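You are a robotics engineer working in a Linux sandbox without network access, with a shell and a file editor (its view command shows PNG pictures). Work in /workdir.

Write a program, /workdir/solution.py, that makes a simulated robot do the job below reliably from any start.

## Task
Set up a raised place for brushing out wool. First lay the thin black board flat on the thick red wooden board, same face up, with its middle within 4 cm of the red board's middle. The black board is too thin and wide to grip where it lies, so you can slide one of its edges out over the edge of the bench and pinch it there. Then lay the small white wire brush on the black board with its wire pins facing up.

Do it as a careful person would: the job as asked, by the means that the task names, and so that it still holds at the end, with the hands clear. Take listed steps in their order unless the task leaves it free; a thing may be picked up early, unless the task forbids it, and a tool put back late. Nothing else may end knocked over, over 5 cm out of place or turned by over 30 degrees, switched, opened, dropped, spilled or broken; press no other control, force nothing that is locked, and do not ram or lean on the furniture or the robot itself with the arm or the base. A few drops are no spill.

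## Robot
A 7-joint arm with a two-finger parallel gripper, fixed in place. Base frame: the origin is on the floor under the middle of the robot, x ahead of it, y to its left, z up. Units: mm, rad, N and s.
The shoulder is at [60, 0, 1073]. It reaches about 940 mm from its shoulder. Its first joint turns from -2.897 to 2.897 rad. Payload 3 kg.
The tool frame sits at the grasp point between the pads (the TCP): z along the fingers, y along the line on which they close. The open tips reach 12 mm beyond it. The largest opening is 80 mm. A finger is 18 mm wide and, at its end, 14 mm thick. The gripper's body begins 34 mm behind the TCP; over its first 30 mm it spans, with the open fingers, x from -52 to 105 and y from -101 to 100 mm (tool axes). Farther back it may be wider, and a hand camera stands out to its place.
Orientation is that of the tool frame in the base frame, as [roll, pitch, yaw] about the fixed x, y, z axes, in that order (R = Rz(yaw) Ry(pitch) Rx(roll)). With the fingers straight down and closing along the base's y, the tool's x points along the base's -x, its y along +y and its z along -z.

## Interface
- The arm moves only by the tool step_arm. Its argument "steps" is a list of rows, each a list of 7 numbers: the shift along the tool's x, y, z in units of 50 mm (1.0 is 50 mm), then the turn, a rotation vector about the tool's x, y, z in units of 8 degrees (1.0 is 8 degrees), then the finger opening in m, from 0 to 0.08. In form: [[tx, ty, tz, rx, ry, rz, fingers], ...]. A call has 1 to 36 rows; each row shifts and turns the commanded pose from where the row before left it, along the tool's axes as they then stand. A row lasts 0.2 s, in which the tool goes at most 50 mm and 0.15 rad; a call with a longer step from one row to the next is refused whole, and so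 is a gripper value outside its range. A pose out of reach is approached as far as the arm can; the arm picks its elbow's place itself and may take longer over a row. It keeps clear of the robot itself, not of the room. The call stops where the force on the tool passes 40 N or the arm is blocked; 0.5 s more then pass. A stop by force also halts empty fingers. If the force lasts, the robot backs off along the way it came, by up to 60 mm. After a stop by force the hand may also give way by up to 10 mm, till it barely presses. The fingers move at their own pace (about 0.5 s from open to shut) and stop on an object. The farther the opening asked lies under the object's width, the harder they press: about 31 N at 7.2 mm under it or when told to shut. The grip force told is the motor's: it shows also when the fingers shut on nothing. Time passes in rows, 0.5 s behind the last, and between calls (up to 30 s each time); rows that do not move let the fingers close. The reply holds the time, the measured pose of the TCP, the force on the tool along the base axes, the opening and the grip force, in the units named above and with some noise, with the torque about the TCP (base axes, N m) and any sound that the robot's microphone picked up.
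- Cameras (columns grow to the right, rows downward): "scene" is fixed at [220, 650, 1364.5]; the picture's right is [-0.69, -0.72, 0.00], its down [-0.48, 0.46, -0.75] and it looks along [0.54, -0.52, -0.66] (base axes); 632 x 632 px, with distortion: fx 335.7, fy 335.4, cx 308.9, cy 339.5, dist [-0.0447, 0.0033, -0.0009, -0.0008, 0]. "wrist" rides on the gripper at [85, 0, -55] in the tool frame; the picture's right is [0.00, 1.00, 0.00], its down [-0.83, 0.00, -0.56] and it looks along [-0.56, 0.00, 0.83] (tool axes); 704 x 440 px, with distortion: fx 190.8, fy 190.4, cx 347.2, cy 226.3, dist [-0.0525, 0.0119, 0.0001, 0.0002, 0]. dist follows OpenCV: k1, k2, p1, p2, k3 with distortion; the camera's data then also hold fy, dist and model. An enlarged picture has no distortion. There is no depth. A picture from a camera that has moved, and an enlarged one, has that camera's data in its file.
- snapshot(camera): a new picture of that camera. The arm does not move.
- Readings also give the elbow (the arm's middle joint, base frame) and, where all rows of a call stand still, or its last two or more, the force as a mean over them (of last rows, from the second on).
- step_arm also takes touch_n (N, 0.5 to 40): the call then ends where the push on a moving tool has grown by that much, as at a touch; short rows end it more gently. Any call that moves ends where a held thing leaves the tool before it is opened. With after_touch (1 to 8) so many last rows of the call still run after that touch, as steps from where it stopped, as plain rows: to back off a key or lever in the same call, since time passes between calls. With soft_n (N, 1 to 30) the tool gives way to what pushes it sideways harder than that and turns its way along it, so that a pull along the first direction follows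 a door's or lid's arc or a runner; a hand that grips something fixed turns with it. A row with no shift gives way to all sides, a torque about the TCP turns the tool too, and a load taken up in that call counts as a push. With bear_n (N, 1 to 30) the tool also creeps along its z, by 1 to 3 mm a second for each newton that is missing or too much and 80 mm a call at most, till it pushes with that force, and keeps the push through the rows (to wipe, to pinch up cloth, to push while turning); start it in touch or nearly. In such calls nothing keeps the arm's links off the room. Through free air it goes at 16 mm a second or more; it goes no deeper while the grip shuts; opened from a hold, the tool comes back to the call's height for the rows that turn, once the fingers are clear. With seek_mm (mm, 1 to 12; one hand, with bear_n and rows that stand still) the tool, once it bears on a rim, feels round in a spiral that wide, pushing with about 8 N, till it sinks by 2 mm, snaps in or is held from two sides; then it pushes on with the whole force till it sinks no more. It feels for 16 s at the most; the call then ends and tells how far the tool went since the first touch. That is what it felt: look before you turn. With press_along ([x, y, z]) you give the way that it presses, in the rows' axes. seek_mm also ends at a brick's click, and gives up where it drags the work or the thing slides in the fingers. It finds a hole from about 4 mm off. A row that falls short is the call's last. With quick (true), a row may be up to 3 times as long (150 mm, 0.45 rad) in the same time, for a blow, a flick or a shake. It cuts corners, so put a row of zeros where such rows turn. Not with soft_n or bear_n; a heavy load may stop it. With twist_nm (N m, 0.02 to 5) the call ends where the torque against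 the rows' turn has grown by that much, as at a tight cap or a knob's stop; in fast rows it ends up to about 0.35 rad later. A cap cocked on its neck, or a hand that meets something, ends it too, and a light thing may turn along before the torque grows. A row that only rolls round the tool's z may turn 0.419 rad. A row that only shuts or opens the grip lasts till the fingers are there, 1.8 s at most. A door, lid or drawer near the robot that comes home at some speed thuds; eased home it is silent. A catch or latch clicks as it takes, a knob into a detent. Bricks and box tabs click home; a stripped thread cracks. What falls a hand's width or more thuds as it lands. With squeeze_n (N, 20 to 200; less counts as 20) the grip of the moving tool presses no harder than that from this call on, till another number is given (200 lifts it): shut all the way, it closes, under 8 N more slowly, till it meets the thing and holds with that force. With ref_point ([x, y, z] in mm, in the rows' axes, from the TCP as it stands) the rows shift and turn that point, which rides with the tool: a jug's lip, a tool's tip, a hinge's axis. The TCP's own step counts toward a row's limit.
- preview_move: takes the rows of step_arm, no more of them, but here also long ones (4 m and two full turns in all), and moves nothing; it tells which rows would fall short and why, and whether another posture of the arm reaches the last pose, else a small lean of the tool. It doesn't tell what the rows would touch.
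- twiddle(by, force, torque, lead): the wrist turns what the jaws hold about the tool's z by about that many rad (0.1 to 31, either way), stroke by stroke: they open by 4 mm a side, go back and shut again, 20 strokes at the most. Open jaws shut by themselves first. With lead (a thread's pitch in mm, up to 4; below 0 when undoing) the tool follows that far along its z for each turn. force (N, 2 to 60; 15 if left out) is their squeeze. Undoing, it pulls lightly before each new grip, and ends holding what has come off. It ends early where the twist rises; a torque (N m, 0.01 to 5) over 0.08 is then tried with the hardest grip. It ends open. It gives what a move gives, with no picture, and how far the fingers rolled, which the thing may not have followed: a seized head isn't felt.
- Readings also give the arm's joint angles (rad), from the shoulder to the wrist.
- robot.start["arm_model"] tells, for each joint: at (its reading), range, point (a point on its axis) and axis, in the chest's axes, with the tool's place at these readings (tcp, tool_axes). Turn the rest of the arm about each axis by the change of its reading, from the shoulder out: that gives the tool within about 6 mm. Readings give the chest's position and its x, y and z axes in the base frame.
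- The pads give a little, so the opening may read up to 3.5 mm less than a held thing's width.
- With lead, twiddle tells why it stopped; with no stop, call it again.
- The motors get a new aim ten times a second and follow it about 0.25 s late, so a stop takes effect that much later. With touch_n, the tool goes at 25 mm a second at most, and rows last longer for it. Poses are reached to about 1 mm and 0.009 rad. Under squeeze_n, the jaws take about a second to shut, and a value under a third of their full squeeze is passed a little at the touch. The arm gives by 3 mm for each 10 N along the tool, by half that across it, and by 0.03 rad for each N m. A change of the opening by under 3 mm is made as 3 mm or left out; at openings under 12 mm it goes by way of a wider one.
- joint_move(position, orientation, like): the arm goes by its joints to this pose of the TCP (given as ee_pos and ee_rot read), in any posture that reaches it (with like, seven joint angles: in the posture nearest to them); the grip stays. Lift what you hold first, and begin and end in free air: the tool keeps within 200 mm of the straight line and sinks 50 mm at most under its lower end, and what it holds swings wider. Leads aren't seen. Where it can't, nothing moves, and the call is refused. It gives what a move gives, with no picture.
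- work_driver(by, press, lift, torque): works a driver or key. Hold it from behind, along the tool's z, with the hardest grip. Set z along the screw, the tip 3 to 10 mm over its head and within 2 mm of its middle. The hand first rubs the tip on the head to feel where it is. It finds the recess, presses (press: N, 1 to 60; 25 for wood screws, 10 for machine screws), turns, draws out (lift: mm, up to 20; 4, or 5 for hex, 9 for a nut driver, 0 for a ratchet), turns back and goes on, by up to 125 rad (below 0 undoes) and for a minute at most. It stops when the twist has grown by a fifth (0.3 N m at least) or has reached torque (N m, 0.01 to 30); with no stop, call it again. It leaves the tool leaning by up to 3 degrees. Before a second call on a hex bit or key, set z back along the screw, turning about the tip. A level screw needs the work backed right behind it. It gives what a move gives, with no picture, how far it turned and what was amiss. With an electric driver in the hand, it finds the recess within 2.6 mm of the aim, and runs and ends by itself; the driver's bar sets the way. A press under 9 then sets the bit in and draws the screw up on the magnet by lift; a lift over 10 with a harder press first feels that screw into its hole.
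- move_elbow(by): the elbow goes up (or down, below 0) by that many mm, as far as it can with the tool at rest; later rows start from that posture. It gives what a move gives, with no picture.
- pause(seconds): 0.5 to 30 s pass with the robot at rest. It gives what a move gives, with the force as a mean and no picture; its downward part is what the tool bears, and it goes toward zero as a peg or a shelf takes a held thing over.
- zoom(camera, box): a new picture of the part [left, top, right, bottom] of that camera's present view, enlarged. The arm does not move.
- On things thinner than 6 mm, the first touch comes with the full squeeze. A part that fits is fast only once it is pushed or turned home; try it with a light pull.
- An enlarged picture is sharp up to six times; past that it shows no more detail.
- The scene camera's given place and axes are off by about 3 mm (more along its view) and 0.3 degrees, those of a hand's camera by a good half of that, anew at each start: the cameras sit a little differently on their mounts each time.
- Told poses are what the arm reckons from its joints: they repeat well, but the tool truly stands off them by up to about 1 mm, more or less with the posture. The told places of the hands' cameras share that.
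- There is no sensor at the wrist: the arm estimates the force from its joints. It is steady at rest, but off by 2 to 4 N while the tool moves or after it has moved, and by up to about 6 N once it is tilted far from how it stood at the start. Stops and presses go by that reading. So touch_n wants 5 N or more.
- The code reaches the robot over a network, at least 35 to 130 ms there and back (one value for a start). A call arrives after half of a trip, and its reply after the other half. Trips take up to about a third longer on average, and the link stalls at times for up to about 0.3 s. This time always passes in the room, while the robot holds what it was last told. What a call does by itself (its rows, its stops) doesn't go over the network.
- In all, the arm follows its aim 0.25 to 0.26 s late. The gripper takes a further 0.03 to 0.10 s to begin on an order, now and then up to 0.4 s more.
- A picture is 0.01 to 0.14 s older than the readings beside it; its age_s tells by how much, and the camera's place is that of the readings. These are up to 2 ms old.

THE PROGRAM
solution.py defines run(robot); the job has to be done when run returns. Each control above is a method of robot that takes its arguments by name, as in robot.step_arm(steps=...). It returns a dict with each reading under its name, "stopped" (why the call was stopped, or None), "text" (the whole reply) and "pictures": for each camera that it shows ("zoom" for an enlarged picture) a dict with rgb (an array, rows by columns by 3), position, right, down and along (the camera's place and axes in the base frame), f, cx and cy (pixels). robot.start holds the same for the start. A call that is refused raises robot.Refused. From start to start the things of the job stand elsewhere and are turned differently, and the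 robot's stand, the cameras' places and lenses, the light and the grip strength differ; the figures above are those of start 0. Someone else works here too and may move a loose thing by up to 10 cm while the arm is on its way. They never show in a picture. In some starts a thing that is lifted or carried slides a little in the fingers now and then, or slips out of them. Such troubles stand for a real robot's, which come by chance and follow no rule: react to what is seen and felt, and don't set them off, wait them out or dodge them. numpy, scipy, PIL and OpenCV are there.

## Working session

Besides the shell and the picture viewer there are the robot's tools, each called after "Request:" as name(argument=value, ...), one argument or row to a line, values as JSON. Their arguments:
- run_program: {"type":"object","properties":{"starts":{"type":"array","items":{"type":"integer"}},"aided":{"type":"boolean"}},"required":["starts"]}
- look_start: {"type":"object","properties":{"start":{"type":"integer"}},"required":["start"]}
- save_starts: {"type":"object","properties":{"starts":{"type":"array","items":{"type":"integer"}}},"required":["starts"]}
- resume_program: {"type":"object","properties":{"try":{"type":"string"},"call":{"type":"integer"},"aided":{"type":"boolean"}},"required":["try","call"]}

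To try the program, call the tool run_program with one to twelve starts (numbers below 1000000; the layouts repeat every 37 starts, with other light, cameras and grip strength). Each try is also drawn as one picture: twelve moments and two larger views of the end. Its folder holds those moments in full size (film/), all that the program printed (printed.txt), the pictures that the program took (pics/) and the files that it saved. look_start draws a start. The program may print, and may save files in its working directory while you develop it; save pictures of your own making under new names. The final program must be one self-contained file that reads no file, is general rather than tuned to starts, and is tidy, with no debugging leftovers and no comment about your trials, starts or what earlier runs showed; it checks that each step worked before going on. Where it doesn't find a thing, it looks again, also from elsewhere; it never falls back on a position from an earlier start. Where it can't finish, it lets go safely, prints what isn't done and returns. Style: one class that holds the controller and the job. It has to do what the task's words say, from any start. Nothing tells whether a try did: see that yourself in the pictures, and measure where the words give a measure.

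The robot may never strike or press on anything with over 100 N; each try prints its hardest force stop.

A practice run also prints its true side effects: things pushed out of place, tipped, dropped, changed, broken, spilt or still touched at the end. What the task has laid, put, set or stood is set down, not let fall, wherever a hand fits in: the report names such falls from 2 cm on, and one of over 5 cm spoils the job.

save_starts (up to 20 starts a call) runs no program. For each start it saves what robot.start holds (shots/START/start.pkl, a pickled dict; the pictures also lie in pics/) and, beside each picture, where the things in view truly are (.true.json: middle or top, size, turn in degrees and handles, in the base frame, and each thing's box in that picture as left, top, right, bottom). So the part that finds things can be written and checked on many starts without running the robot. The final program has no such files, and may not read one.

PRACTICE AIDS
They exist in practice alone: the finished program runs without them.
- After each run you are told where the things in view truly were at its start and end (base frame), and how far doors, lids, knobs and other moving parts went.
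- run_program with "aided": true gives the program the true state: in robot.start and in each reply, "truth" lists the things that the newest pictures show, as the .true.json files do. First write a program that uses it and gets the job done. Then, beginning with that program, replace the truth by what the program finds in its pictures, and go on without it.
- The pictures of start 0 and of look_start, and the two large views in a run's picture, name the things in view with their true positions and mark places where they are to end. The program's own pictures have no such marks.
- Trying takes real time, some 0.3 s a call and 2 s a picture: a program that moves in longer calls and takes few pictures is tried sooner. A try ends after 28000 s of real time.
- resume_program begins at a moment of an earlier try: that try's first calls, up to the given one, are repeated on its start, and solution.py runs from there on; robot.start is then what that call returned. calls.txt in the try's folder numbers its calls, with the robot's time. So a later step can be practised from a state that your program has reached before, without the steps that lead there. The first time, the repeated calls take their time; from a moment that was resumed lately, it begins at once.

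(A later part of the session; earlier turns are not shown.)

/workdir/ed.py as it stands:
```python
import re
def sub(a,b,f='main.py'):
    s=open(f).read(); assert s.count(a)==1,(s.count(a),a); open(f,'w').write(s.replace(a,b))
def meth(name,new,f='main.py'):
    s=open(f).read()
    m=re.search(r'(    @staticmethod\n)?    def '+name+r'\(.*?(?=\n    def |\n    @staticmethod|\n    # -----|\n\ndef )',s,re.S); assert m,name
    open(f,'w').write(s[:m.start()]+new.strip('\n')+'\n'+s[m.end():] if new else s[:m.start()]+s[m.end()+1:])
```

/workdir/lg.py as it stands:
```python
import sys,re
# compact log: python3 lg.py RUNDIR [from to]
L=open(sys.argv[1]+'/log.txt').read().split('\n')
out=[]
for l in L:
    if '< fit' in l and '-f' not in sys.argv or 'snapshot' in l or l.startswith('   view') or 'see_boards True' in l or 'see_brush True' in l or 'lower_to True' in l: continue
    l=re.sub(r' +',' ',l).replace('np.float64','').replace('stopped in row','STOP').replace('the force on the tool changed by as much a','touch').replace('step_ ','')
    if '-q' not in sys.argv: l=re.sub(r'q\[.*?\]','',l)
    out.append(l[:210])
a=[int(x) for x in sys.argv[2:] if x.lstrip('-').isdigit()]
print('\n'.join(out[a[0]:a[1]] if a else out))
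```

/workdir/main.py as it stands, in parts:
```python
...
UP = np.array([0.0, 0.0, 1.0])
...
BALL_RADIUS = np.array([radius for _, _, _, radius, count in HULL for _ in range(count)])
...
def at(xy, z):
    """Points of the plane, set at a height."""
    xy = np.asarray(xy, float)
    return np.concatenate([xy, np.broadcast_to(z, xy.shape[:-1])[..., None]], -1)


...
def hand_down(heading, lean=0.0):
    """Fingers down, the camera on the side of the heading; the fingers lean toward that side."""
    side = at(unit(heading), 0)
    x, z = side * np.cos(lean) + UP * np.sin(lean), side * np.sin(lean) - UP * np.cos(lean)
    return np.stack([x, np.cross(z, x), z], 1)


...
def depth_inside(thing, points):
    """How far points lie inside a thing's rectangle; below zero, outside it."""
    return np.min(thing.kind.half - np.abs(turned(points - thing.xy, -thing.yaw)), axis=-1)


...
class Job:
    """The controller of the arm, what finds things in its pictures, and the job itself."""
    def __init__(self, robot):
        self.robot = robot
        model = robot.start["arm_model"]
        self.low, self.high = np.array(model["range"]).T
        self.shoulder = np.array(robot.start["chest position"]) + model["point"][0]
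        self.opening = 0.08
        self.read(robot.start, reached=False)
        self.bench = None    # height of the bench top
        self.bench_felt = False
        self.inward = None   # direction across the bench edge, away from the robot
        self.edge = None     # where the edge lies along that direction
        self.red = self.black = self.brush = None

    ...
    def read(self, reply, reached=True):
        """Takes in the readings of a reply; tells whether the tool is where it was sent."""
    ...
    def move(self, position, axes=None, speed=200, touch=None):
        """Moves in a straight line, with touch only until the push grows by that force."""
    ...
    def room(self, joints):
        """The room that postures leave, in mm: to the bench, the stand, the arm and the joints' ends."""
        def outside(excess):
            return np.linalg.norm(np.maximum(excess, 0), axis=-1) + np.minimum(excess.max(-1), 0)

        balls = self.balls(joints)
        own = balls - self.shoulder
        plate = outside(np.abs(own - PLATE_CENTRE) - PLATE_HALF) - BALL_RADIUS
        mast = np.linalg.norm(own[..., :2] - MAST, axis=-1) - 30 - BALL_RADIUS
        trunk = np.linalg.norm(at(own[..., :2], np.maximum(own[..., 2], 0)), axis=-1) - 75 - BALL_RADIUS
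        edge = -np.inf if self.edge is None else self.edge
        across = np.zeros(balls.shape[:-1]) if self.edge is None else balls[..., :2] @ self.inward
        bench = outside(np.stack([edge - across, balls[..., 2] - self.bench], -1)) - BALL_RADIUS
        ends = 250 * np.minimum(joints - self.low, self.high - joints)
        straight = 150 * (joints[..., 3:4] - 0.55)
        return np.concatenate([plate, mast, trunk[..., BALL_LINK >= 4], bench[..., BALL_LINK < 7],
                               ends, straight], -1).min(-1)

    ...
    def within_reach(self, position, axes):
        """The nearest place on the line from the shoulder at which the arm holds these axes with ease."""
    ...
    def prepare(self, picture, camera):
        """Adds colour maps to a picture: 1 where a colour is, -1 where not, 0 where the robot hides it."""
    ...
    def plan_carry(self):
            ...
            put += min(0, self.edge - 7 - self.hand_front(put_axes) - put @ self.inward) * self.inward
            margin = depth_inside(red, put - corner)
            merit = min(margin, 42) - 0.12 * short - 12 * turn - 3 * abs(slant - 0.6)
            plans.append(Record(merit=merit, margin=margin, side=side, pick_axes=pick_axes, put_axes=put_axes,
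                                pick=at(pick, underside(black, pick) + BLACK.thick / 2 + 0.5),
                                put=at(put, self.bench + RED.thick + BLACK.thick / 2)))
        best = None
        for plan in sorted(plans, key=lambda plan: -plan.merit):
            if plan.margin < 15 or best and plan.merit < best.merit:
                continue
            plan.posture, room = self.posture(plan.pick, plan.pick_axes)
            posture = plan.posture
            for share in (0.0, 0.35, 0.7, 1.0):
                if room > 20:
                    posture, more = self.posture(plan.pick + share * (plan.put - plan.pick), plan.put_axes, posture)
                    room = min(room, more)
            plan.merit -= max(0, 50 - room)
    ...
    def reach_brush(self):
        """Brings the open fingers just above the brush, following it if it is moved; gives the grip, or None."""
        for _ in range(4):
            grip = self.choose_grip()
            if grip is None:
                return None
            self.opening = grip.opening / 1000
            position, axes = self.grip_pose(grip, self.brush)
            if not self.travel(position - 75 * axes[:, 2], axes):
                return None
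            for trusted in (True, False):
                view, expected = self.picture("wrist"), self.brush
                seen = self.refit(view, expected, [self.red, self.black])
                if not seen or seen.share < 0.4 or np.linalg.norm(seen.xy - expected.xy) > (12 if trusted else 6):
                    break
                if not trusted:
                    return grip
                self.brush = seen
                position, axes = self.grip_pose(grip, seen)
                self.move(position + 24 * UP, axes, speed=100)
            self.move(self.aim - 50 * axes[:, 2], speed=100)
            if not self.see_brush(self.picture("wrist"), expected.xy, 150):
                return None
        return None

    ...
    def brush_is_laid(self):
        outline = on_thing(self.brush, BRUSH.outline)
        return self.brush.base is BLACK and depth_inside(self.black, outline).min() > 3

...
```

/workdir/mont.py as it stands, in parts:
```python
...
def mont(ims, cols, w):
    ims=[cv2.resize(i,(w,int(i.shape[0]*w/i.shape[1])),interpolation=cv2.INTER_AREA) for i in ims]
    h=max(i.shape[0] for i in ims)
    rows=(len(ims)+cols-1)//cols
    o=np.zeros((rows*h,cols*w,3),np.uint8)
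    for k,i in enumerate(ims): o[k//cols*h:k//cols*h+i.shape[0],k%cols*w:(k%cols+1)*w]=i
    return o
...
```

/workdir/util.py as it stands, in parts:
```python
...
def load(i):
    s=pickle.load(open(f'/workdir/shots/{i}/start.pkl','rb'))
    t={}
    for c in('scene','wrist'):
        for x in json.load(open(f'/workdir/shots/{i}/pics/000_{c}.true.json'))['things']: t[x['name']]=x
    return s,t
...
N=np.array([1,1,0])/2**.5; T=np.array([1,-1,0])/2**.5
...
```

View /tmp/m.png

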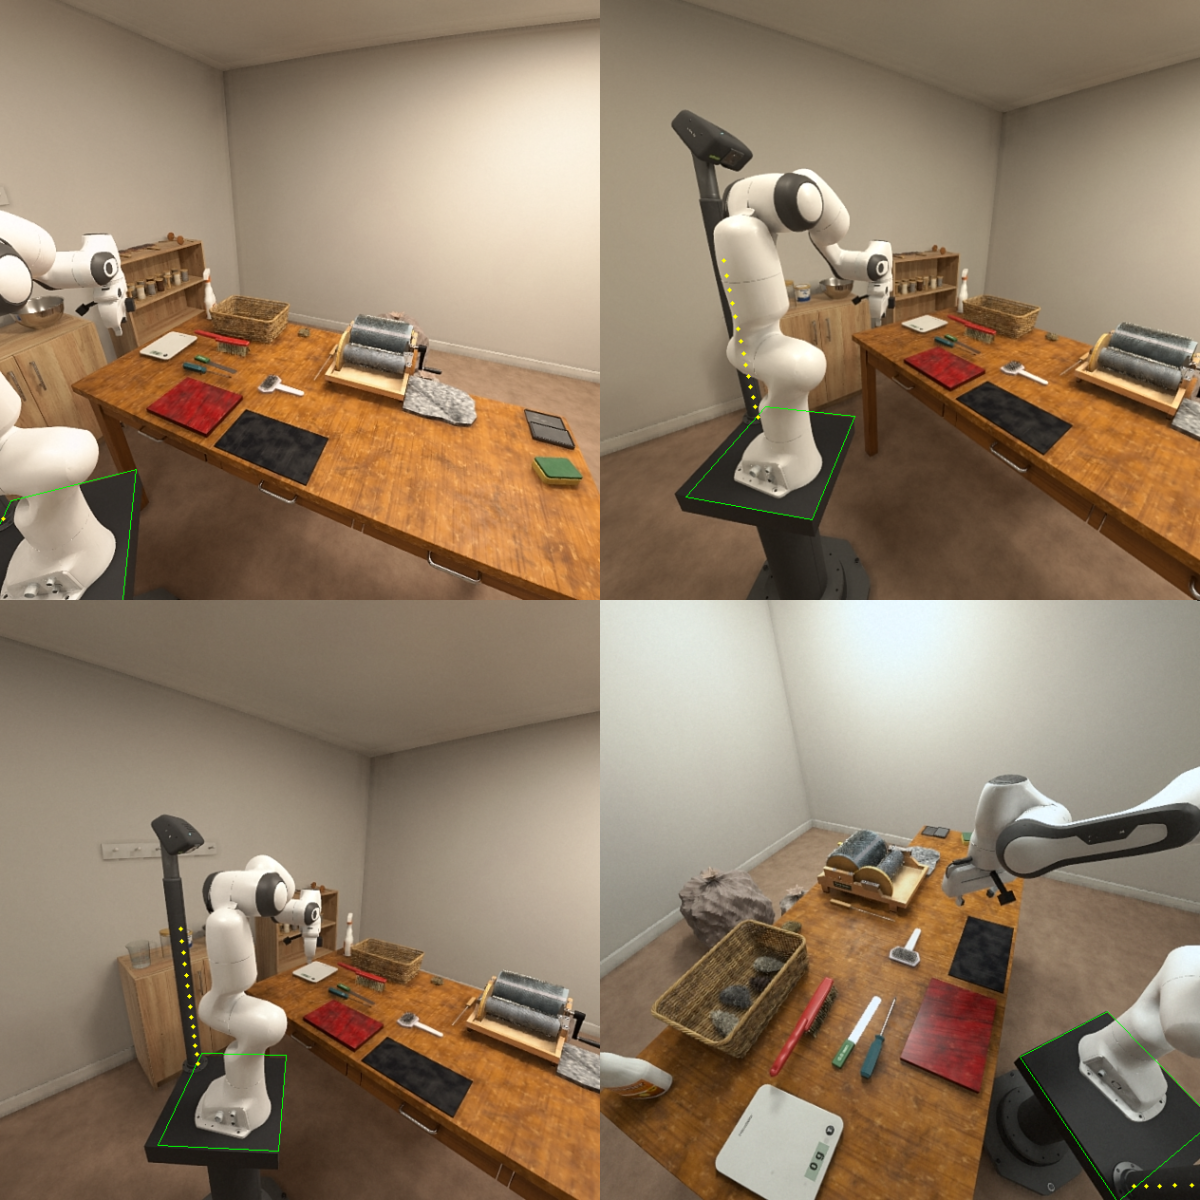

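```bash
cd /workdir && python3 - <<'E'
from ed import *
sub('''        self.opening = 0.08
        self.read(robot.start, reached=False)''','''        self.scene_camera = np.array(robot.start["pictures"]["scene"]["position"])
        self.opening = 0.08
        self.read(robot.start, reached=False)''')
sub('''        edge = -np.inf if self.edge is None else self.edge
''','''        camera = np.linalg.norm(balls - self.scene_camera, axis=-1) - 30 - BALL_RADIUS
        edge = -np.inf if self.edge is None else self.edge
''')
sub("np.concatenate([plate, mast, trunk","np.concatenate([plate, mast, camera, trunk")
sub("in mm: to the bench, the stand, the arm and the joints' ends.","in mm: to what stands about, to the arm and to the joints' ends.")
sub("self.move(position + 24 * UP, axes, speed=100)","self.move(position + 33 * UP, axes, speed=100)")
sub("self.move(self.aim - 50 * axes[:, 2], speed=100)\n            if not self.see_brush","self.move(position - 75 * axes[:, 2], speed=100)\n            if not self.see_brush")
sub("if plan.margin < 15 or best","if plan.margin < (15 if black.leans else -50) or best")
sub("depth_inside(self.black, outline).min() > 3","depth_inside(self.black, outline).min() > 12")
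E
python3 - <<'E'
import sys; sys.path.insert(0,'/workdir')
import main as M, numpy as np
from util import *
class R: pass
for i in range(37):
    s,t=load(i); r=R(); r.start=s; j=M.Job(r); j.bench=800.; j.inward=N[:2]
    red=np.array(t['red wooden board']['centre'][:2]); j.edge=red@N[:2]-129
    out=[]
    for place in (red,red+160*T[:2]-15*N[:2]):
        axes=M.hand_down(np.pi/4+np.pi,0.35); p=M.at(place,1090)-axes@M.CAMERA
        out.append(round(np.linalg.norm(j.within_reach(p,axes)-p)))
    if max(out)>0: print(i,out,round(j.edge),round(red@T[:2]),j.scene_camera.round())
E
cat main.py dbg.py > solution.py
```

```text
(no output)
```

Request:
run_program(
  starts=[38,39,42,44,45,46,47,49,50,51,52,53],
  aided=true,
)

```text
start 38: the program ran to its end; ended at 85 s after 54 calls; force stops 0; side effects: none; picture: runs/011_start38/film.png
truly, at the start (base frame, mm): black sorting board middle [559.0, 134.0, 803.0], turned -45.0 degrees; red wooden board middle [354.0, 382.0, 809.0], turned 45.0 degrees; wire slicker brush middle [668.0, 364.0, 812.0], turned 45.0 degrees; cross-tip screwdriver middle [409.0, 565.0, 813.0], turned -41.0 degrees; wool scale tare button middle [247.0, 740.0, 819.0], slid to -0.0 (shut 0.0, open 2.0); tool drawer middle [311.0, 509.0, 695.0], slid to 0.0 (shut 0.0, open 300.0)
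truly, at the end (base frame, mm): black sorting board middle [355.0, 384.0, 821.0], turned -46.0 degrees; red wooden board middle [354.0, 382.0, 809.0], turned 45.0 degrees; wire slicker brush middle [358.0, 385.0, 837.0], turned 45.0 degrees; cross-tip screwdriver middle [409.0, 565.0, 813.0], turned -41.0 degrees; thin gap gauge middle [447.0, 617.0, 807.0], turned -48.0 degrees; hand brush middle [492.0, 746.0, 839.0], turned -39.0 degrees; wool scale tare button middle [247.0, 740.0, 819.0], slid to -0.0 (shut 0.0, open 2.0)
truly, parts that move: wool scale tare button slides from 0 (shut) to 2 (open) mm: -0 at the start, -0 to -0 on the way, -0 at the end; tool drawer slides from 0 (shut) to 300 (open) mm: 0 at the start, 0 to 0 on the way, 0 at the end; pulley side front cap screw turns from 0 (shut) to 360 (open) degrees: -0 at the start, -0 to -0 on the way, -0 at the end; pulley side rear cap screw turns from 0 (shut) to 360 (open) degrees: -0 at the start, -0 to -0 on the way, -0 at the end; small drum turns from 0 (shut) to 360 (open) degrees: 0 at the start, 0 to 0 on the way, 0 at the end; card drawer slides from 0 (shut) to 300 (open) mm: 0 at the start, 0 to 0 on the way, 0 at the end; pulley side bearing block slides from -2 (shut) to 4 (open) mm: 0.1 at the start, 0.1 to 0.1 on the way, 0.1 at the end; pulley side front block screw turns from 0 (shut) to 360 (open) degrees: -0 at the start, -0 to -0 on the way, -0 at the end
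Done.

start 39: the program ran to its end; ended at 84 s after 54 calls; force stops 0; side effects: none; picture: runs/011_start39/film.png
truly, at the start (base frame, mm): black sorting board middle [594.0, 99.0, 803.0], turned -45.0 degrees; red wooden board middle [389.0, 346.0, 809.0], turned 45.0 degrees; wire slicker brush middle [704.0, 329.0, 812.0], turned 45.0 degrees; cross-tip screwdriver middle [445.0, 529.0, 813.0], turned -41.0 degrees; thin gap gauge middle [483.0, 582.0, 807.0], turned -48.0 degrees; wool scale tare button middle [282.0, 705.0, 819.0], slid to -0.0 (shut 0.0, open 2.0)
truly, at the end (base frame, mm): black sorting board middle [390.0, 348.0, 821.0], turned -45.0 degrees; red wooden board middle [389.0, 346.0, 809.0], turned 45.0 degrees; wire slicker brush middle [392.0, 351.0, 837.0], turned 45.0 degrees; cross-tip screwdriver middle [445.0, 529.0, 813.0], turned -41.0 degrees; thin gap gauge middle [483.0, 582.0, 807.0], turned -48.0 degrees; hand brush middle [527.0, 710.0, 839.0], turned -39.0 degrees; wool scale tare button middle [282.0, 705.0, 819.0], slid to -0.0 (shut 0.0, open 2.0)
truly, parts that move: wool scale tare button slides from 0 (shut) to 2 (open) mm: -0 at the start, -0 to -0 on the way, -0 at the end; pulley side front cap screw turns from 0 (shut) to 360 (open) degrees: -0 at the start, -0 to -0 on the way, -0 at the end; small drum turns from 0 (shut) to 360 (open) degrees: 0 at the start, 0 to 0 on the way, 0 at the end; tool drawer slides from 0 (shut) to 300 (open) mm: 0 at the start, 0 to 0 on the way, 0 at the end; card drawer slides from 0 (shut) to 300 (open) mm: 0 at the start, 0 to 0 on the way, 0 at the end; pulley side front block screw turns from 0 (shut) to 360 (open) degrees: -0 at the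 start, -0 to -0 on the way, -0 at the end; pulley side bearing block slides from -2 (shut) to 4 (open) mm: 0.1 at the start, 0.1 to 0.1 on the way, 0.1 at the end
Done.

start 42: the program ran to its end; ended at 81 s after 54 calls; force stops 0; side effects: none; picture: runs/011_start42/film.png
truly, at the start (base frame, mm): black sorting board middle [629.0, 64.0, 803.0], turned -45.0 degrees; red wooden board middle [424.0, 311.0, 809.0], turned 45.0 degrees; wire slicker brush middle [739.0, 293.0, 812.0], turned 45.0 degrees; cross-tip screwdriver middle [480.0, 494.0, 813.0], turned -41.0 degrees; thin gap gauge middle [518.0, 547.0, 807.0], turned -48.0 degrees; tool drawer middle [382.0, 439.0, 695.0], slid to 0.0 (shut 0.0, open 300.0); hand brush middle [562.0, 675.0, 839.0], turned -39.0 degrees; wool scale tare button middle [317.0, 670.0, 819.0], slid to -0.0 (shut 0.0, open 2.0)
truly, at the end (base frame, mm): black sorting board middle [426.0, 311.0, 821.0], turned -45.0 degrees; red wooden board middle [424.0, 311.0, 809.0], turned 45.0 degrees; wire slicker brush middle [426.0, 310.0, 837.0], turned 44.0 degrees; cross-tip screwdriver middle [480.0, 494.0, 813.0], turned -41.0 degrees; thin gap gauge middle [518.0, 547.0, 807.0], turned -48.0 degrees; tool drawer middle [382.0, 439.0, 695.0], slid to 0.0 (shut 0.0, open 300.0); hand brush middle [562.0, 675.0, 839.0], turned -39.0 degrees; wool scale tare button middle [317.0, 670.0, 819.0], slid to -0.0 (shut 0.0, open 2.0)
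truly, parts that move: tool drawer slides from 0 (shut) to 300 (open) mm: 0 at the start, 0 to 0 on the way, 0 at the end; wool scale tare button slides from 0 (shut) to 2 (open) mm: -0 at the start, -0 to -0 on the way, -0 at the end; card drawer slides from 0 (shut) to 300 (open) mm: 0 at the start, 0 to 0 on the way, 0 at the end; small drum turns from 0 (shut) to 360 (open) degrees: 0 at the start, 0 to 0 on the way, 0 at the end; pulley side bearing block slides from -2 (shut) to 4 (open) mm: 0.1 at the start, 0.1 to 0.1 on the way, 0.1 at the end; pulley side front block screw turns from 0 (shut) to 360 (open) degrees: -0 at the start, -0 to -0 on the way, -0 at the end
Done.

start 44: the program ran to its end; ended at 85 s after 54 calls; force stops 0; side effects: none; picture: runs/011_start44/film.png
truly, at the start (base frame, mm): black sorting board middle [559.0, 205.0, 803.0], turned -45.0 degrees; red wooden board middle [353.0, 453.0, 809.0], turned 45.0 degrees; wire slicker brush middle [668.0, 435.0, 812.0], turned 45.0 degrees; cross-tip screwdriver middle [409.0, 636.0, 813.0], turned -41.0 degrees; tool drawer middle [311.0, 580.0, 695.0], slid to 0.0 (shut 0.0, open 300.0); thin gap gauge middle [447.0, 688.0, 807.0], turned -48.0 degrees; wool scale tare button middle [246.0, 811.0, 819.0], slid to -0.0 (shut 0.0, open 2.0); hand brush middle [491.0, 817.0, 839.0], turned -39.0 degrees
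truly, at the end (base frame, mm): black sorting board middle [355.0, 454.0, 821.0], turned -46.0 degrees; red wooden board middle [353.0, 453.0, 809.0], turned 45.0 degrees; wire slicker brush middle [358.0, 454.0, 837.0], turned 44.0 degrees; cross-tip screwdriver middle [409.0, 636.0, 813.0], turned -41.0 degrees; thin gap gauge middle [447.0, 688.0, 807.0], turned -48.0 degrees; tool drawer middle [311.0, 580.0, 695.0], slid to 0.0 (shut 0.0, open 300.0); hand brush middle [491.0, 817.0, 839.0], turned -39.0 degrees; wool scale tare button middle [246.0, 811.0, 819.0], slid to -0.0 (shut 0.0, open 2.0)
truly, parts that move: tool drawer slides from 0 (shut) to 300 (open) mm: 0 at the start, 0 to 0 on the way, 0 at the end; wool scale tare button slides from 0 (shut) to 2 (open) mm: -0 at the start, -0 to -0 on the way, -0 at the end; card drawer slides from 0 (shut) to 300 (open) mm: 0 at the start, 0 to 0 on the way, 0 at the end; small drum turns from 0 (shut) to 360 (open) degrees: 0 at the start, 0 to 0 on the way, 0 at the end; wing drawer slides from 0 (shut) to 300 (open) mm: 0 at the start, 0 to 0 on the way, 0 at the end; pulley side bearing block slides from -2 (shut) to 4 (open) mm: 0.1 at the start, 0.1 to 0.1 on the way, 0.1 at the end; pulley side rear cap screw turns from 0 (shut) to 360 (open) degrees: -0 at the start, -0 to -0 on the way, -0 at the end; pulley side front block screw turns from 0 (shut) to 360 (open) degrees: -0 at the start, -0 to -0 on the way, -0 at the end
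Done.

start 45: the program ran to its end; ended at 84 s after 58 calls; force stops 0; side effects: none; picture: runs/011_start45/film.png
truly, at the start (base frame, mm): black sorting board middle [629.0, 135.0, 803.0], turned -45.0 degrees; red wooden board middle [424.0, 382.0, 809.0], turned 45.0 degrees; wire slicker brush middle [739.0, 364.0, 812.0], turned 45.0 degrees
truly, at the end (base frame, mm): black sorting board middle [425.0, 384.0, 821.0], turned -45.0 degrees; red wooden board middle [424.0, 382.0, 809.0], turned 45.0 degrees; wire slicker brush middle [425.0, 386.0, 837.0], turned 45.0 degrees; cross-tip screwdriver middle [480.0, 565.0, 813.0], turned -41.0 degrees; thin gap gauge middle [518.0, 617.0, 807.0], turned -48.0 degrees; tool drawer middle [382.0, 510.0, 695.0], slid to 0.0 (shut 0.0, open 300.0); hand brush middle [562.0, 746.0, 839.0], turned -39.0 degrees; wool scale tare button middle [317.0, 741.0, 819.0], slid to -0.0 (shut 0.0, open 2.0)
truly, parts that move: tool drawer slides from 0 (shut) to 300 (open) mm: 0 at the start, 0 to 0 on the way, 0 at the end; wool scale tare button slides from 0 (shut) to 2 (open) mm: -0 at the start, -0 to -0 on the way, -0 at the end; card drawer slides from 0 (shut) to 300 (open) mm: 0 at the start, 0 to 0 on the way, 0 at the end; small drum turns from 0 (shut) to 360 (open) degrees: 0 at the start, 0 to 0 on the way, 0 at the end; wing drawer slides from 0 (shut) to 300 (open) mm: 0 at the start, 0 to 0 on the way, 0 at the end; pulley side bearing block slides from -2 (shut) to 4 (open) mm: 0.1 at the start, 0.1 to 0.1 on the way, 0.1 at the end; pulley side front block screw turns from 0 (shut) to 360 (open) degrees: -0 at the start, -0 to -0 on the way, -0 at the end; pulley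 side rear block screw turns from 0 (shut) to 360 (open) degrees: -0 at the start, -0 to -0 on the way, -0 at the end
Done.

start 46: the program ran to its end; ended at 83 s after 54 calls; force stops 0; side effects: none; picture: runs/011_start46/film.png
truly, at the start (base frame, mm): black sorting board middle [665.0, 99.0, 803.0], turned -45.0 degrees; red wooden board middle [460.0, 346.0, 809.0], turned 45.0 degrees; wire slicker brush middle [774.0, 329.0, 812.0], turned 45.0 degrees; card drawer middle [771.0, 121.0, 695.0], slid to 0.0 (shut 0.0, open 300.0)
truly, at the end (base frame, mm): black sorting board middle [457.0, 347.0, 821.0], turned -45.0 degrees; red wooden board middle [460.0, 346.0, 809.0], turned 45.0 degrees; wire slicker brush middle [458.0, 345.0, 837.0], turned 45.0 degrees; cross-tip screwdriver middle [515.0, 529.0, 813.0], turned -41.0 degrees; thin gap gauge middle [554.0, 582.0, 807.0], turned -48.0 degrees; hand brush middle [598.0, 710.0, 839.0], turned -39.0 degrees; wool scale tare button middle [353.0, 705.0, 819.0], slid to -0.0 (shut 0.0, open 2.0)
truly, parts that move: card drawer slides from 0 (shut) to 300 (open) mm: 0 at the start, 0 to 0 on the way, 0 at the end; tool drawer slides from 0 (shut) to 300 (open) mm: 0 at the start, 0 to 0 on the way, 0 at the end; wool scale tare button slides from 0 (shut) to 2 (open) mm: -0 at the start, -0 to -0 on the way, -0 at the end; pulley side rear cap screw turns from 0 (shut) to 360 (open) degrees: -0 at the start, -0 to -0 on the way, -0 at the end; small drum turns from 0 (shut) to 360 (open) degrees: 0 at the start, 0 to 0 on the way, 0 at the end; pulley side bearing block slides from -2 (shut) to 4 (open) mm: 0.1 at the start, 0.1 to 0.1 on the way, 0.1 at the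 end; pulley side front block screw turns from 0 (shut) to 360 (open) degrees: -0 at the start, -0 to -0 on the way, -0 at the end; pulley side rear block screw turns from 0 (shut) to 360 (open) degrees: -0 at the start, -0 to -0 on the way, -0 at the end
Done.

start 47: the program ran to its end; ended at 81 s after 54 calls; force stops 0; side effects: none; picture: runs/011_start47/film.png
truly, at the start (base frame, mm): black sorting board middle [594.0, 99.0, 803.0], turned -45.0 degrees; red wooden board middle [389.0, 346.0, 809.0], turned 45.0 degrees; wire slicker brush middle [704.0, 329.0, 812.0], turned 45.0 degrees; cross-tip screwdriver middle [445.0, 529.0, 813.0], turned -41.0 degrees; thin gap gauge middle [483.0, 582.0, 807.0], turned -48.0 degrees; tool drawer middle [347.0, 474.0, 695.0], slid to 0.0 (shut 0.0, open 300.0); wool scale tare button middle [282.0, 705.0, 819.0], slid to -0.0 (shut 0.0, open 2.0); hand brush middle [527.0, 710.0, 839.0], turned -39.0 degrees; wool scale middle [297.0, 806.0, 809.0], turned -41.0 degrees
truly, at the end (base frame, mm): black sorting board middle [388.0, 347.0, 821.0], turned -46.0 degrees; red wooden board middle [389.0, 346.0, 809.0], turned 45.0 degrees; wire slicker brush middle [388.0, 347.0, 837.0], turned 44.0 degrees; cross-tip screwdriver middle [445.0, 529.0, 813.0], turned -41.0 degrees; thin gap gauge middle [483.0, 582.0, 807.0], turned -48.0 degrees; tool drawer middle [347.0, 474.0, 695.0], slid to 0.0 (shut 0.0, open 300.0); hand brush middle [527.0, 710.0, 839.0], turned -39.0 degrees; wool scale tare button middle [282.0, 705.0, 819.0], slid to -0.0 (shut 0.0, open 2.0)
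truly, parts that move: tool drawer slides from 0 (shut) to 300 (open) mm: 0 at the start, 0 to 0 on the way, 0 at the end; wool scale tare button slides from 0 (shut) to 2 (open) mm: -0 at the start, -0 to -0 on the way, -0 at the end; card drawer slides from 0 (shut) to 300 (open) mm: 0 at the start, 0 to 0 on the way, 0 at the end; small drum turns from 0 (shut) to 360 (open) degrees: 0 at the start, 0 to 0 on the way, 0 at the end; pulley side bearing block slides from -2 (shut) to 4 (open) mm: 0.1 at the start, 0.1 to 0.1 on the way, 0.1 at the end; pulley side front block screw turns from 0 (shut) to 360 (open) degrees: -0 at the start, -0 to -0 on the way, -0 at the end
Done.

start 49: the program ran to its end; ended at 148 s after 100 calls; force stops 0; side effects: none; picture: runs/011_start49/film.png
truly, at the start (base frame, mm): black sorting board middle [665.0, 170.0, 803.0], turned -45.0 degrees; red wooden board middle [459.0, 417.0, 809.0], turned 45.0 degrees; wire slicker brush middle [774.0, 400.0, 812.0], turned 45.0 degrees; cross-tip screwdriver middle [515.0, 600.0, 813.0], turned -41.0 degrees; tool drawer middle [417.0, 545.0, 695.0], slid to 0.0 (shut 0.0, open 300.0)
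truly, at the end (base frame, mm): black sorting board middle [457.0, 416.0, 821.0], turned -45.0 degrees; red wooden board middle [459.0, 417.0, 809.0], turned 45.0 degrees; wire slicker brush middle [456.0, 415.0, 837.0], turned 44.0 degrees; cross-tip screwdriver middle [515.0, 600.0, 813.0], turned -41.0 degrees; thin gap gauge middle [553.0, 653.0, 807.0], turned -48.0 degrees; tool drawer middle [417.0, 545.0, 695.0], slid to 0.0 (shut 0.0, open 300.0); hand brush middle [597.0, 781.0, 839.0], turned -39.0 degrees; wool scale tare button middle [352.0, 776.0, 819.0], slid to -0.0 (shut 0.0, open 2.0)
truly, parts that move: tool drawer slides from 0 (shut) to 300 (open) mm: 0 at the start, 0 to 0 on the way, 0 at the end; wool scale tare button slides from 0 (shut) to 2 (open) mm: -0 at the start, -0 to -0 on the way, -0 at the end; card drawer slides from 0 (shut) to 300 (open) mm: 0 at the start, 0 to 0 on the way, 0 at the end; small drum turns from 0 (shut) to 360 (open) degrees: 0 at the start, 0 to 0 on the way, 0 at the end; wing drawer slides from 0 (shut) to 300 (open) mm: 0 at the start, 0 to 0 on the way, 0 at the end; pulley side rear cap screw turns from 0 (shut) to 360 (open) degrees: -0 at the start, -0 to -0 on the way, -0 at the end; pulley side front block screw turns from 0 (shut) to 360 (open) degrees: -0 at the start, -0 to -0 on the way, -0 at the end; pulley side bearing block slides from -2 (shut) to 4 (open) mm: 0.1 at the start, 0.1 to 0.1 on the way, 0.1 at the end
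Done.

start 50: the program ran to its end; ended at 81 s after 58 calls; force stops 0; side effects: none; picture: runs/011_start50/film.png
truly, at the start (base frame, mm): black sorting board middle [523.0, 240.0, 803.0], turned -45.0 degrees; red wooden board middle [318.0, 488.0, 809.0], turned 45.0 degrees; wire slicker brush middle [633.0, 470.0, 812.0], turned 45.0 degrees; cross-tip screwdriver middle [374.0, 671.0, 813.0], turned -41.0 degrees; tool drawer middle [276.0, 616.0, 695.0], slid to 0.0 (shut 0.0, open 300.0); card drawer middle [630.0, 262.0, 695.0], slid to 0.0 (shut 0.0, open 300.0)
truly, at the end (base frame, mm): black sorting board middle [315.0, 488.0, 821.0], turned -45.0 degrees; red wooden board middle [318.0, 488.0, 809.0], turned 45.0 degrees; wire slicker brush middle [313.0, 494.0, 837.0], turned 46.0 degrees; cross-tip screwdriver middle [374.0, 671.0, 813.0], turned -41.0 degrees; thin gap gauge middle [412.0, 723.0, 807.0], turned -48.0 degrees; tool drawer middle [276.0, 616.0, 695.0], slid to 0.0 (shut 0.0, open 300.0); hand brush middle [456.0, 852.0, 839.0], turned -39.0 degrees; wool scale tare button middle [211.0, 847.0, 819.0], slid to -0.0 (shut 0.0, open 2.0)
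truly, parts that move: tool drawer slides from 0 (shut) to 300 (open) mm: 0 at the start, 0 to 0 on the way, 0 at the end; card drawer slides from 0 (shut) to 300 (open) mm: 0 at the start, 0 to 0 on the way, 0 at the end; small drum turns from 0 (shut) to 360 (open) degrees: 0 at the start, 0 to 0 on the way, 0 at the end; wing drawer slides from 0 (shut) to 300 (open) mm: 0 at the start, 0 to 0 on the way, 0 at the end; wool scale tare button slides from 0 (shut) to 2 (open) mm: -0 at the start, -0 to -0 on the way, -0 at the end; pulley side front block screw turns from 0 (shut) to 360 (open) degrees: -0 at the start, -0 to -0 on the way, -0 at the end; pulley side bearing block slides from -2 (shut) to 4 (open) mm: 0.1 at the start, 0.1 to 0.1 on the way, 0.1 at the end; pulley side rear block screw turns from 0 (shut) to 360 (open) degrees: -0 at the start, -0 to -0 on the way, -0 at the end
Done.

start 51: the program ran to its end; ended at 82 s after 56 calls; force stops 0; side effects: none; picture: runs/011_start51/film.png
truly, at the start (base frame, mm): black sorting board middle [594.0, 241.0, 803.0], turned -45.0 degrees; red wooden board middle [389.0, 488.0, 809.0], turned 45.0 degrees; wire slicker brush middle [703.0, 471.0, 812.0], turned 45.0 degrees
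truly, at the end (base frame, mm): black sorting board middle [384.0, 487.0, 821.0], turned -45.0 degrees; red wooden board middle [389.0, 488.0, 809.0], turned 45.0 degrees; wire slicker brush middle [383.0, 481.0, 837.0], turned 44.0 degrees; cross-tip screwdriver middle [444.0, 671.0, 813.0], turned -41.0 degrees; thin gap gauge middle [483.0, 724.0, 807.0], turned -48.0 degrees; tool drawer middle [347.0, 616.0, 695.0], slid to 0.0 (shut 0.0, open 300.0); hand brush middle [527.0, 852.0, 839.0], turned -39.0 degrees; wool scale tare button middle [282.0, 847.0, 819.0], slid to -0.0 (shut 0.0, open 2.0)
truly, parts that move: tool drawer slides from 0 (shut) to 300 (open) mm: 0 at the start, 0 to 0 on the way, 0 at the end; wool scale tare button slides from 0 (shut) to 2 (open) mm: -0 at the start, -0 to -0 on the way, -0 at the end; card drawer slides from 0 (shut) to 300 (open) mm: 0 at the start, 0 to 0 on the way, 0 at the end; small drum turns from 0 (shut) to 360 (open) degrees: 0 at the start, 0 to 0 on the way, 0 at the end; pulley side rear cap screw turns from 0 (shut) to 360 (open) degrees: -0 at the start, -0 to -0 on the way, -0 at the end; pulley side front block screw turns from 0 (shut) to 360 (open) degrees: -0 at the start, -0 to -0 on the way, -0 at the end; pulley side bearing block slides from -2 (shut) to 4 (open) mm: 0.1 at the start, 0.1 to 0.1 on the way, 0.1 at the end
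Done.

start 52: the program ran to its end; ended at 84 s after 54 calls; force stops 0; side effects: none; picture: runs/011_start52/film.png
truly, at the start (base frame, mm): black sorting board middle [559.0, 134.0, 803.0], turned -45.0 degrees; red wooden board middle [354.0, 382.0, 809.0], turned 45.0 degrees; wire slicker brush middle [668.0, 364.0, 812.0], turned 45.0 degrees; cross-tip screwdriver middle [409.0, 565.0, 813.0], turned -41.0 degrees; thin gap gauge middle [447.0, 617.0, 807.0], turned -48.0 degrees; tool drawer middle [311.0, 509.0, 695.0], slid to 0.0 (shut 0.0, open 300.0); hand brush middle [492.0, 746.0, 839.0], turned -39.0 degrees; wool scale tare button middle [247.0, 740.0, 819.0], slid to -0.0 (shut 0.0, open 2.0)
truly, at the end (base frame, mm): black sorting board middle [354.0, 381.0, 821.0], turned -45.0 degrees; red wooden board middle [354.0, 382.0, 809.0], turned 45.0 degrees; wire slicker brush middle [354.0, 379.0, 837.0], turned 44.0 degrees; cross-tip screwdriver middle [409.0, 565.0, 813.0], turned -41.0 degrees; thin gap gauge middle [447.0, 617.0, 807.0], turned -48.0 degrees; tool drawer middle [311.0, 509.0, 695.0], slid to 0.0 (shut 0.0, open 300.0); hand brush middle [492.0, 746.0, 839.0], turned -39.0 degrees; wool scale tare button middle [247.0, 740.0, 819.0], slid to -0.0 (shut 0.0, open 2.0)
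truly, parts that move: tool drawer slides from 0 (shut) to 300 (open) mm: 0 at the start, 0 to 0 on the way, 0 at the end; wool scale tare button slides from 0 (shut) to 2 (open) mm: -0 at the start, -0 to -0 on the way, -0 at the end; card drawer slides from 0 (shut) to 300 (open) mm: 0 at the start, 0 to 0 on the way, 0 at the end; small drum turns from 0 (shut) to 360 (open) degrees: 0 at the start, 0 to 0 on the way, 0 at the end; wing drawer slides from 0 (shut) to 300 (open) mm: 0 at the start, 0 to 0 on the way, 0 at the end; pulley side bearing block slides from -2 (shut) to 4 (open) mm: 0.1 at the start, 0.1 to 0.1 on the way, 0.1 at the end; pulley side rear cap screw turns from 0 (shut) to 360 (open) degrees: -0 at the start, -0 to -0 on the way, -0 at the end; pulley side front block screw turns from 0 (shut) to 360 (open) degrees: -0 at the start, -0 to -0 on the way, -0 at the end
Done.

start 53: the program ran to its end; ended at 81 s after 54 calls; force stops 1, the hardest at 40 N; side effects: none; picture: runs/011_start53/film.png
truly, at the start (base frame, mm): black sorting board middle [594.0, 170.0, 803.0], turned -45.0 degrees; red wooden board middle [389.0, 417.0, 809.0], turned 45.0 degrees; wire slicker brush middle [703.0, 400.0, 812.0], turned 45.0 degrees
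truly, at the end (base frame, mm): black sorting board middle [392.0, 416.0, 821.0], turned -45.0 degrees; red wooden board middle [389.0, 417.0, 809.0], turned 45.0 degrees; wire slicker brush middle [393.0, 419.0, 837.0], turned 45.0 degrees; cross-tip screwdriver middle [444.0, 600.0, 813.0], turned -41.0 degrees; thin gap gauge middle [483.0, 653.0, 807.0], turned -48.0 degrees; hand brush middle [527.0, 781.0, 839.0], turned -39.0 degrees; wool scale tare button middle [282.0, 776.0, 819.0], slid to -0.0 (shut 0.0, open 2.0)
truly, parts that move: tool drawer slides from 0 (shut) to 300 (open) mm: 0 at the start, 0 to 0 on the way, 0 at the end; wool scale tare button slides from 0 (shut) to 2 (open) mm: -0 at the start, -0 to -0 on the way, -0 at the end; pulley side front cap screw turns from 0 (shut) to 360 (open) degrees: -0 at the start, -0 to -0 on the way, -0 at the end; pulley side rear cap screw turns from 0 (shut) to 360 (open) degrees: -0 at the start, -0 to -0 on the way, -0 at the end; small drum turns from 0 (shut) to 360 (open) degrees: 0 at the start, 0 to 0 on the way, 0 at the end; card drawer slides from 0 (shut) to 300 (open) mm: 0 at the start, 0 to 0 on the way, 0 at the end; pulley side front block screw turns from 0 (shut) to 360 (open) degrees: -0 at the start, -0 to -0 on the way, -0 at the end; pulley side bearing block slides from -2 (shut) to 4 (open) mm: 0.1 at the start, 0.1 to 0.1 on the way, 0.1 at the end
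Done.
```

```bash
cd /workdir && cp main.py main_v3.py && cat > odd.py <<'E'
import sys,re,glob,numpy as np
for d in sorted(glob.glob(f'runs/{sys.argv[1]}_*'),key=lambda d:int(d.split('start')[1])):
    s=open(d+'/log.txt').read()
    def mn(tag):
        v=[float(x) for x in re.findall(tag+r' \w+ \[.*?sh ([\d.]+)',s)]; return min(v) if v else None
    g=max([float(x) for x in re.findall(r'gap [\d.]+/([\d.]+)',s)])
    print(d[5:], 'grip',g,'shares',mn('RED'),mn('BLACK'),mn('BRUSH'),'steps',' '.join(x[:6] for x in re.findall(r'^> (slide_out|carry|centre|lay_brush)',s,re.M)),'grips',len(re.findall('choose_grip',s)),'looks',len(re.findall('snapshot',s)))
    for l in s.split('\n'):
        if re.search('stopped in row.*(left|limit|short|block)|REFUSED|lower_to False|see_boards False|Trace|Error',l): print('     ',re.sub(' +',' ',l)[:190])
E
python3 odd.py 011; python3 lg.py runs/011_start53 -q | grep -B6 -A4 limit
```

```text
011_start38 grip 38.6 shares 0.99 0.85 0.97 steps slide_ carry centre lay_br grips 1 looks 11
011_start39 grip 36.3 shares 0.99 0.79 0.73 steps slide_ carry centre lay_br grips 1 looks 11
011_start42 grip 35.4 shares 0.98 0.56 0.96 steps slide_ carry centre lay_br grips 1 looks 11
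011_start44 grip 41.5 shares 0.99 0.82 0.8 steps slide_ carry centre lay_br grips 1 looks 11
011_start45 grip 44.7 shares 0.98 0.84 0.7 steps slide_ carry centre lay_br grips 2 looks 13
011_start46 grip 31.5 shares 1.0 0.82 0.7 steps slide_ carry centre lay_br grips 1 looks 11
011_start47 grip 38.7 shares 0.99 0.86 0.83 steps slide_ carry centre lay_br grips 1 looks 11
011_start49 grip 43.7 shares 1.0 0.83 0.77 steps slide_ carry centre lay_br lay_br lay_br lay_br grips 4 looks 23
       47 step_ t68.7 [211.1 799.2 854.7] F[-0.5, -0.2, 0.6] gap 0.0/29.4 q[ 0.4 1. 0.3 1.1 -0.3 1.1 -3.2] stopped in row 4: the held thing left the tool; the commande HELD [265.9 828.7 812. ] y42
       63 step_ t93.4 [151. 744.9 854.3] F[0.3, 0.1, 1.7] gap 0.0/23.7 q[ 0.4 0.8 0.3 1.5 -0.3 0.9 -3.1] stopped in row 4: the held thing left the tool; the commande HELD [245.4 812.5 812. ] y41.0
       78 step_ t117.2 [241.5 811.5 854.8] F[0.9, -0.3, 0.4] gap 0.0/29.3 q[ 0.7 1.1 -0.2 0.8 0.2 1.2 1.3] stopped in row 4: the held thing left the tool; the commande HELD [247.5 810.3 812. ] y43
011_start50 grip 44.5 shares 1.0 0.83 0.97 steps slide_ carry centre lay_br grips 1 looks 12
       < lower_to False
011_start51 grip 32.5 shares 0.99 0.91 0.97 steps slide_ carry centre lay_br grips 1 looks 12
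011_start52 grip 33.5 shares 1.0 0.87 0.9 steps slide_ carry centre lay_br grips 1 looks 11
011_start53 grip 28.5 shares 0.99 0.67 0.97 steps slide_ carry centre lay_br grips 1 looks 11
       8 step_ t10.9 [297.5 648.6 812.7] F[-0.5, 0.0, 0.1] gap 80.0/0.0 q[ 0.5 0.7 -0.1 1.8 0.1 0.7 -0.5] stopped in row 7: the force on the tool passed its limit at 
 3 t5.8 [ 136.5 619.1 1007.5] F[-0.8, -0.1, -0.5] gap 80.0/0.1 q[ 0.7 0.4 -0.1 1.7 -0. 1.4 -0.2] 
 RED red [-19.4 571.5 797.9] yaw 135.1 sh 1.00 iv 1.00 su 200 fr 0.5 ERR [ 0.4 1.6 -2.1] 0.1 tilt 0
 BLACK black [297.6 542.7 797.9] yaw 135.1 sh 0.98 iv 1.00 su 171 fr 2.7 ERR [-2.2 2.4 -2.1] 0.1 tilt 0 miss 318.3
> slide_out
 5 t7.9 [296.8 649.5 880.2] F[-0.6, 0.9, -1.0] gap 80.0/0.0 q[ 0.5 0.6 -0.2 1.8 0.1 0.8 -0.5] 
 7 t9.0 [297.6 649.2 835.8] F[-1.4, -0.6, 0.6] gap 80.0/0.1 q[ 0.5 0.6 -0.1 1.8 0.1 0.7 -0.5] 
 8 t10.9 [297.5 648.6 812.7] F[-0.5, 0.0, 0.1] gap 80.0/0.0 q[ 0.5 0.7 -0.1 1.8 0.1 0.7 -0.5] STOP 7: the force on the tool passed its limit at 
 9 t11.7 [297.2 648.6 814.8] F[-0.3, 0.5, -1.0] gap 80.0/0.1 q[ 0.5 0.7 -0.1 1.8 0.1 0.7 -0.5] 
 10 t13.9 [297.5 581.9 815.2] F[1.1, 0.9, 0.1] gap 80.0/0.2 q[ 0.5 0.5 -0.1 2. 0.1 0.6 -0.5] 
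 11 t14.7 [297.3 586.8 814.9] F[-1.1, 0.0, 0.0] gap 80.0/0.1 q[ 0.5 0.6 -0.1 2. 0.1 0.6 -0.5] 
 12 t15.7 [297.4 586.6 890.6] F[-0.9, -0.1, -0.9] gap 80.0/0.1 q[ 0.5 0.4 -0.2 2. 0.1 0.7 -0.5] 
```

```bash
cd /workdir && python3 lg.py runs/011_start50 | grep -B5 -A3 "lower_to False" | cut -c1-160; grep -H -E "BLACK.*sh 0.[4-7]" runs/011*/log.txt | cut -c1-170; grep -B8 "BLACK.*sh 0.56" runs/011_start42/log.txt | grep view; ls runs/011_start42; python3 lg.py runs/011_start51 | grep -A4 "> look_for" | head -8
```

```text
 49 t67.7 [114.8 778.5 854.1] F[0.3, -0.3, -0.2] gap 29.7/44.1  HELD [115.3 778.5 852. ] y45.0 tilt0 [839.0, 864.0]
 50 t71.2 [-124.1 569.6 854.2] F[0.1, -0.3, 0.8] gap 29.7/44.4  HELD [-127.3 569.9 848. ] y46.0 tilt8 [823.0, 874.0]
 51 t72.7 [-124.4 570.1 845.2] F[1.0, -0.3, 1.7] gap 29.4/44.4  STOP 4: touch HELD [-128. 570.6 839. ] y46.0 tilt3 [822.0, 856.0]
 52 t73.4 [-124.3 569.6 849.3] F[0.6, -0.1, -0.6] gap 29.4/44.0  HELD [-127.3 569.9 843. ] y46.0 tilt4 [826.0, 860.0]
 53 t74.6 [-124.5 570. 845. ] F[0.2, -0.2, 1.4] gap 29.4/43.7  STOP 3: touch HELD [-128. 570.6 839. ] y46.0 tilt3 [822.0, 856.0]
 < lower_to False
 54 t76.0 [-124.1 569. 844.9] F[0.5, 0.8, 0.5] gap 54.2/0.2  
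 55 t77.1 [-125.2 569.1 884.8] F[0.9, 0.2, 0.0] gap 54.2/0.2  
 56 t78.3 [-124.2 568.9 970.7] F[0.2, 0.5, -0.3] gap 80.1/0.1  
runs/011_start39/log.txt:    BLACK black [348.6 493.6 801. ] yaw 135.1 sh 0.79 iv 1.00 su 113 fr 3.0 ERR [-1.4  3.6  1. ] 0.1 tilt 0 miss 319.0
runs/011_start42/log.txt:    BLACK black [ 86.4 460.5 818.8] yaw 125.1 sh 0.56 iv 1.00 su 63 fr 3.2 ERR [1.5 0.9 0.8] 0.1 tilt 0 miss 59.8
runs/011_start42/log.txt:    BLACK black [ 83.4 520.9 818.8] yaw 134.9 sh 0.66 iv 1.00 su 81 fr 2.7 ERR [ 2.1 -0.2  0.8] -0.1 tilt 0 miss 3.2
runs/011_start42/log.txt:    BLACK black [ 82.8 521.4 818.8] yaw 135.0 sh 0.70 iv 1.00 su 62 fr 2.9 ERR [1.5 0.3 0.8] 0.0 tilt 0 miss 2.5
runs/011_start53/log.txt:    BLACK black [295.2 488.8 800.7] yaw 135.2 sh 0.79 iv 1.00 su 85 fr 2.7 ERR [-5.3  3.   0.7] 0.2 tilt 0 miss 324.0
runs/011_start53/log.txt:    BLACK black [-12.4 512.6 818.7] yaw 125.0 sh 0.67 iv 1.00 su 61 fr 2.6 ERR [1.1 1.4 0.7] -0.0 tilt 0 miss 59.7
runs/011_start53/log.txt:    BLACK black [-17.4 574.2 818.7] yaw 135.0 sh 0.71 iv 1.00 su 74 fr 2.7 ERR [-0.4  2.8  0.7] 0.0 tilt 0 miss 3.8
runs/011_start53/log.txt:    BLACK black [-16.2 574.4 818.7] yaw 134.9 sh 0.75 iv 1.00 su 77 fr 2.7 ERR [0.8 3.  0.7] -0.1 tilt 0 miss 5.0
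calls.txt
film
film.png
log.txt
pics
printed.txt
solution.py
view00.pkl
view01.pkl
view02.pkl
view03.pkl
view04.pkl
view05.pkl
view06.pkl
view07.pkl
view08.pkl
view09.pkl
view10.pkl
view11.pkl
view12.pkl
> look_for_brush
 < see_brush False
 40 t59.6 [ 131.5 810.3 1005.3] F[0.2, 1.1, -1.5] gap 79.8/0.1  
 BRUSH white [167.8 825.7 800.9] yaw 314.8 sh 1.00 iv 1.00 su 85 fr -0.1 ERR [ 3.8 -4.5 1.4] -0.2 tilt 0 True
 < look_for_brush True
--
> look_for_brush
 BRUSH white [-65.8 607.3 824.9] yaw 314.4 sh 0.97 iv 1.00 su 78 fr -0.6 ERR [ 3.5 -3.7 0.4] 0.4 tilt 0 True
```

```bash
cd /workdir && cat > ov.py <<'E'
import pickle, numpy as np, cv2, sys, types
import main as M
def loadv(path):
    d=pickle.load(open(path,'rb')); j=M.Job.__new__(M.Job); vars(j).update(d['state'])
    for k in ('red','black','brush'):
        th=getattr(j,k)
        if th:
            th.kind={'red':M.RED,'black':M.BLACK,'white':M.BRUSH}[th.kind.colour]
            if getattr(th,'base',None): th.base={'red':M.RED,'black':M.BLACK}[th.base.colour]
    pic=dict(d['pic']); pic['rgb']=cv2.imdecode(pic['rgb'],1)
    return j,j.prepare(pic,d['camera']),d
if __name__=='__main__':
    from mont import mont
    ims=[]
    for f in sys.argv[2:]:
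        j,v,d=loadv(f); ims.append(v.rgb[:,:,::-1].copy()); ims.append(cv2.cvtColor(((v.maps[sys.argv[1]]+1)*127).astype('u1'),cv2.COLOR_GRAY2BGR)); print(f,d['why'])
    cv2.imwrite('/tmp/m.png',mont(ims,2,704))
E
grep -E "view|BLACK" runs/011_start42/log.txt | cut -c1-100; python3 ov.py black runs/011_start42/view06.pkl runs/011_start53/view06.pkl
```

```text
   view 0 spot_red
   view 1 spot_red
   view 2 survey
   view 3 look_at_boards
    BLACK black [399.8 490.  798.4] yaw 135.0 sh 0.99 iv 1.00 su 172 fr 2.6 ERR [ 0.3 -0.  -1.6] -0.
   view 4 shove
   view 5 look_at_boards
    BLACK black [396.4 433.6 800.8] yaw 134.9 sh 0.84 iv 1.00 su 106 fr 3.0 ERR [-2.4  2.2  0.8] -0.
   view 6 look_at_boards
    BLACK black [ 86.4 460.5 818.8] yaw 125.1 sh 0.56 iv 1.00 su 63 fr 3.2 ERR [1.5 0.9 0.8] 0.1 til
   view 7 shove
   view 8 look_at_boards
    BLACK black [ 83.4 520.9 818.8] yaw 134.9 sh 0.66 iv 1.00 su 81 fr 2.7 ERR [ 2.1 -0.2  0.8] -0.1
   view 9 look_for_brush
   view 10 reach_brush
   view 11 reach_brush
   view 12 look_at_boards
    BLACK black [ 82.8 521.4 818.8] yaw 135.0 sh 0.70 iv 1.00 su 62 fr 2.9 ERR [1.5 0.3 0.8] 0.0 til
runs/011_start42/view06.pkl look_at_boards
runs/011_start53/view06.pkl look_at_boards
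```

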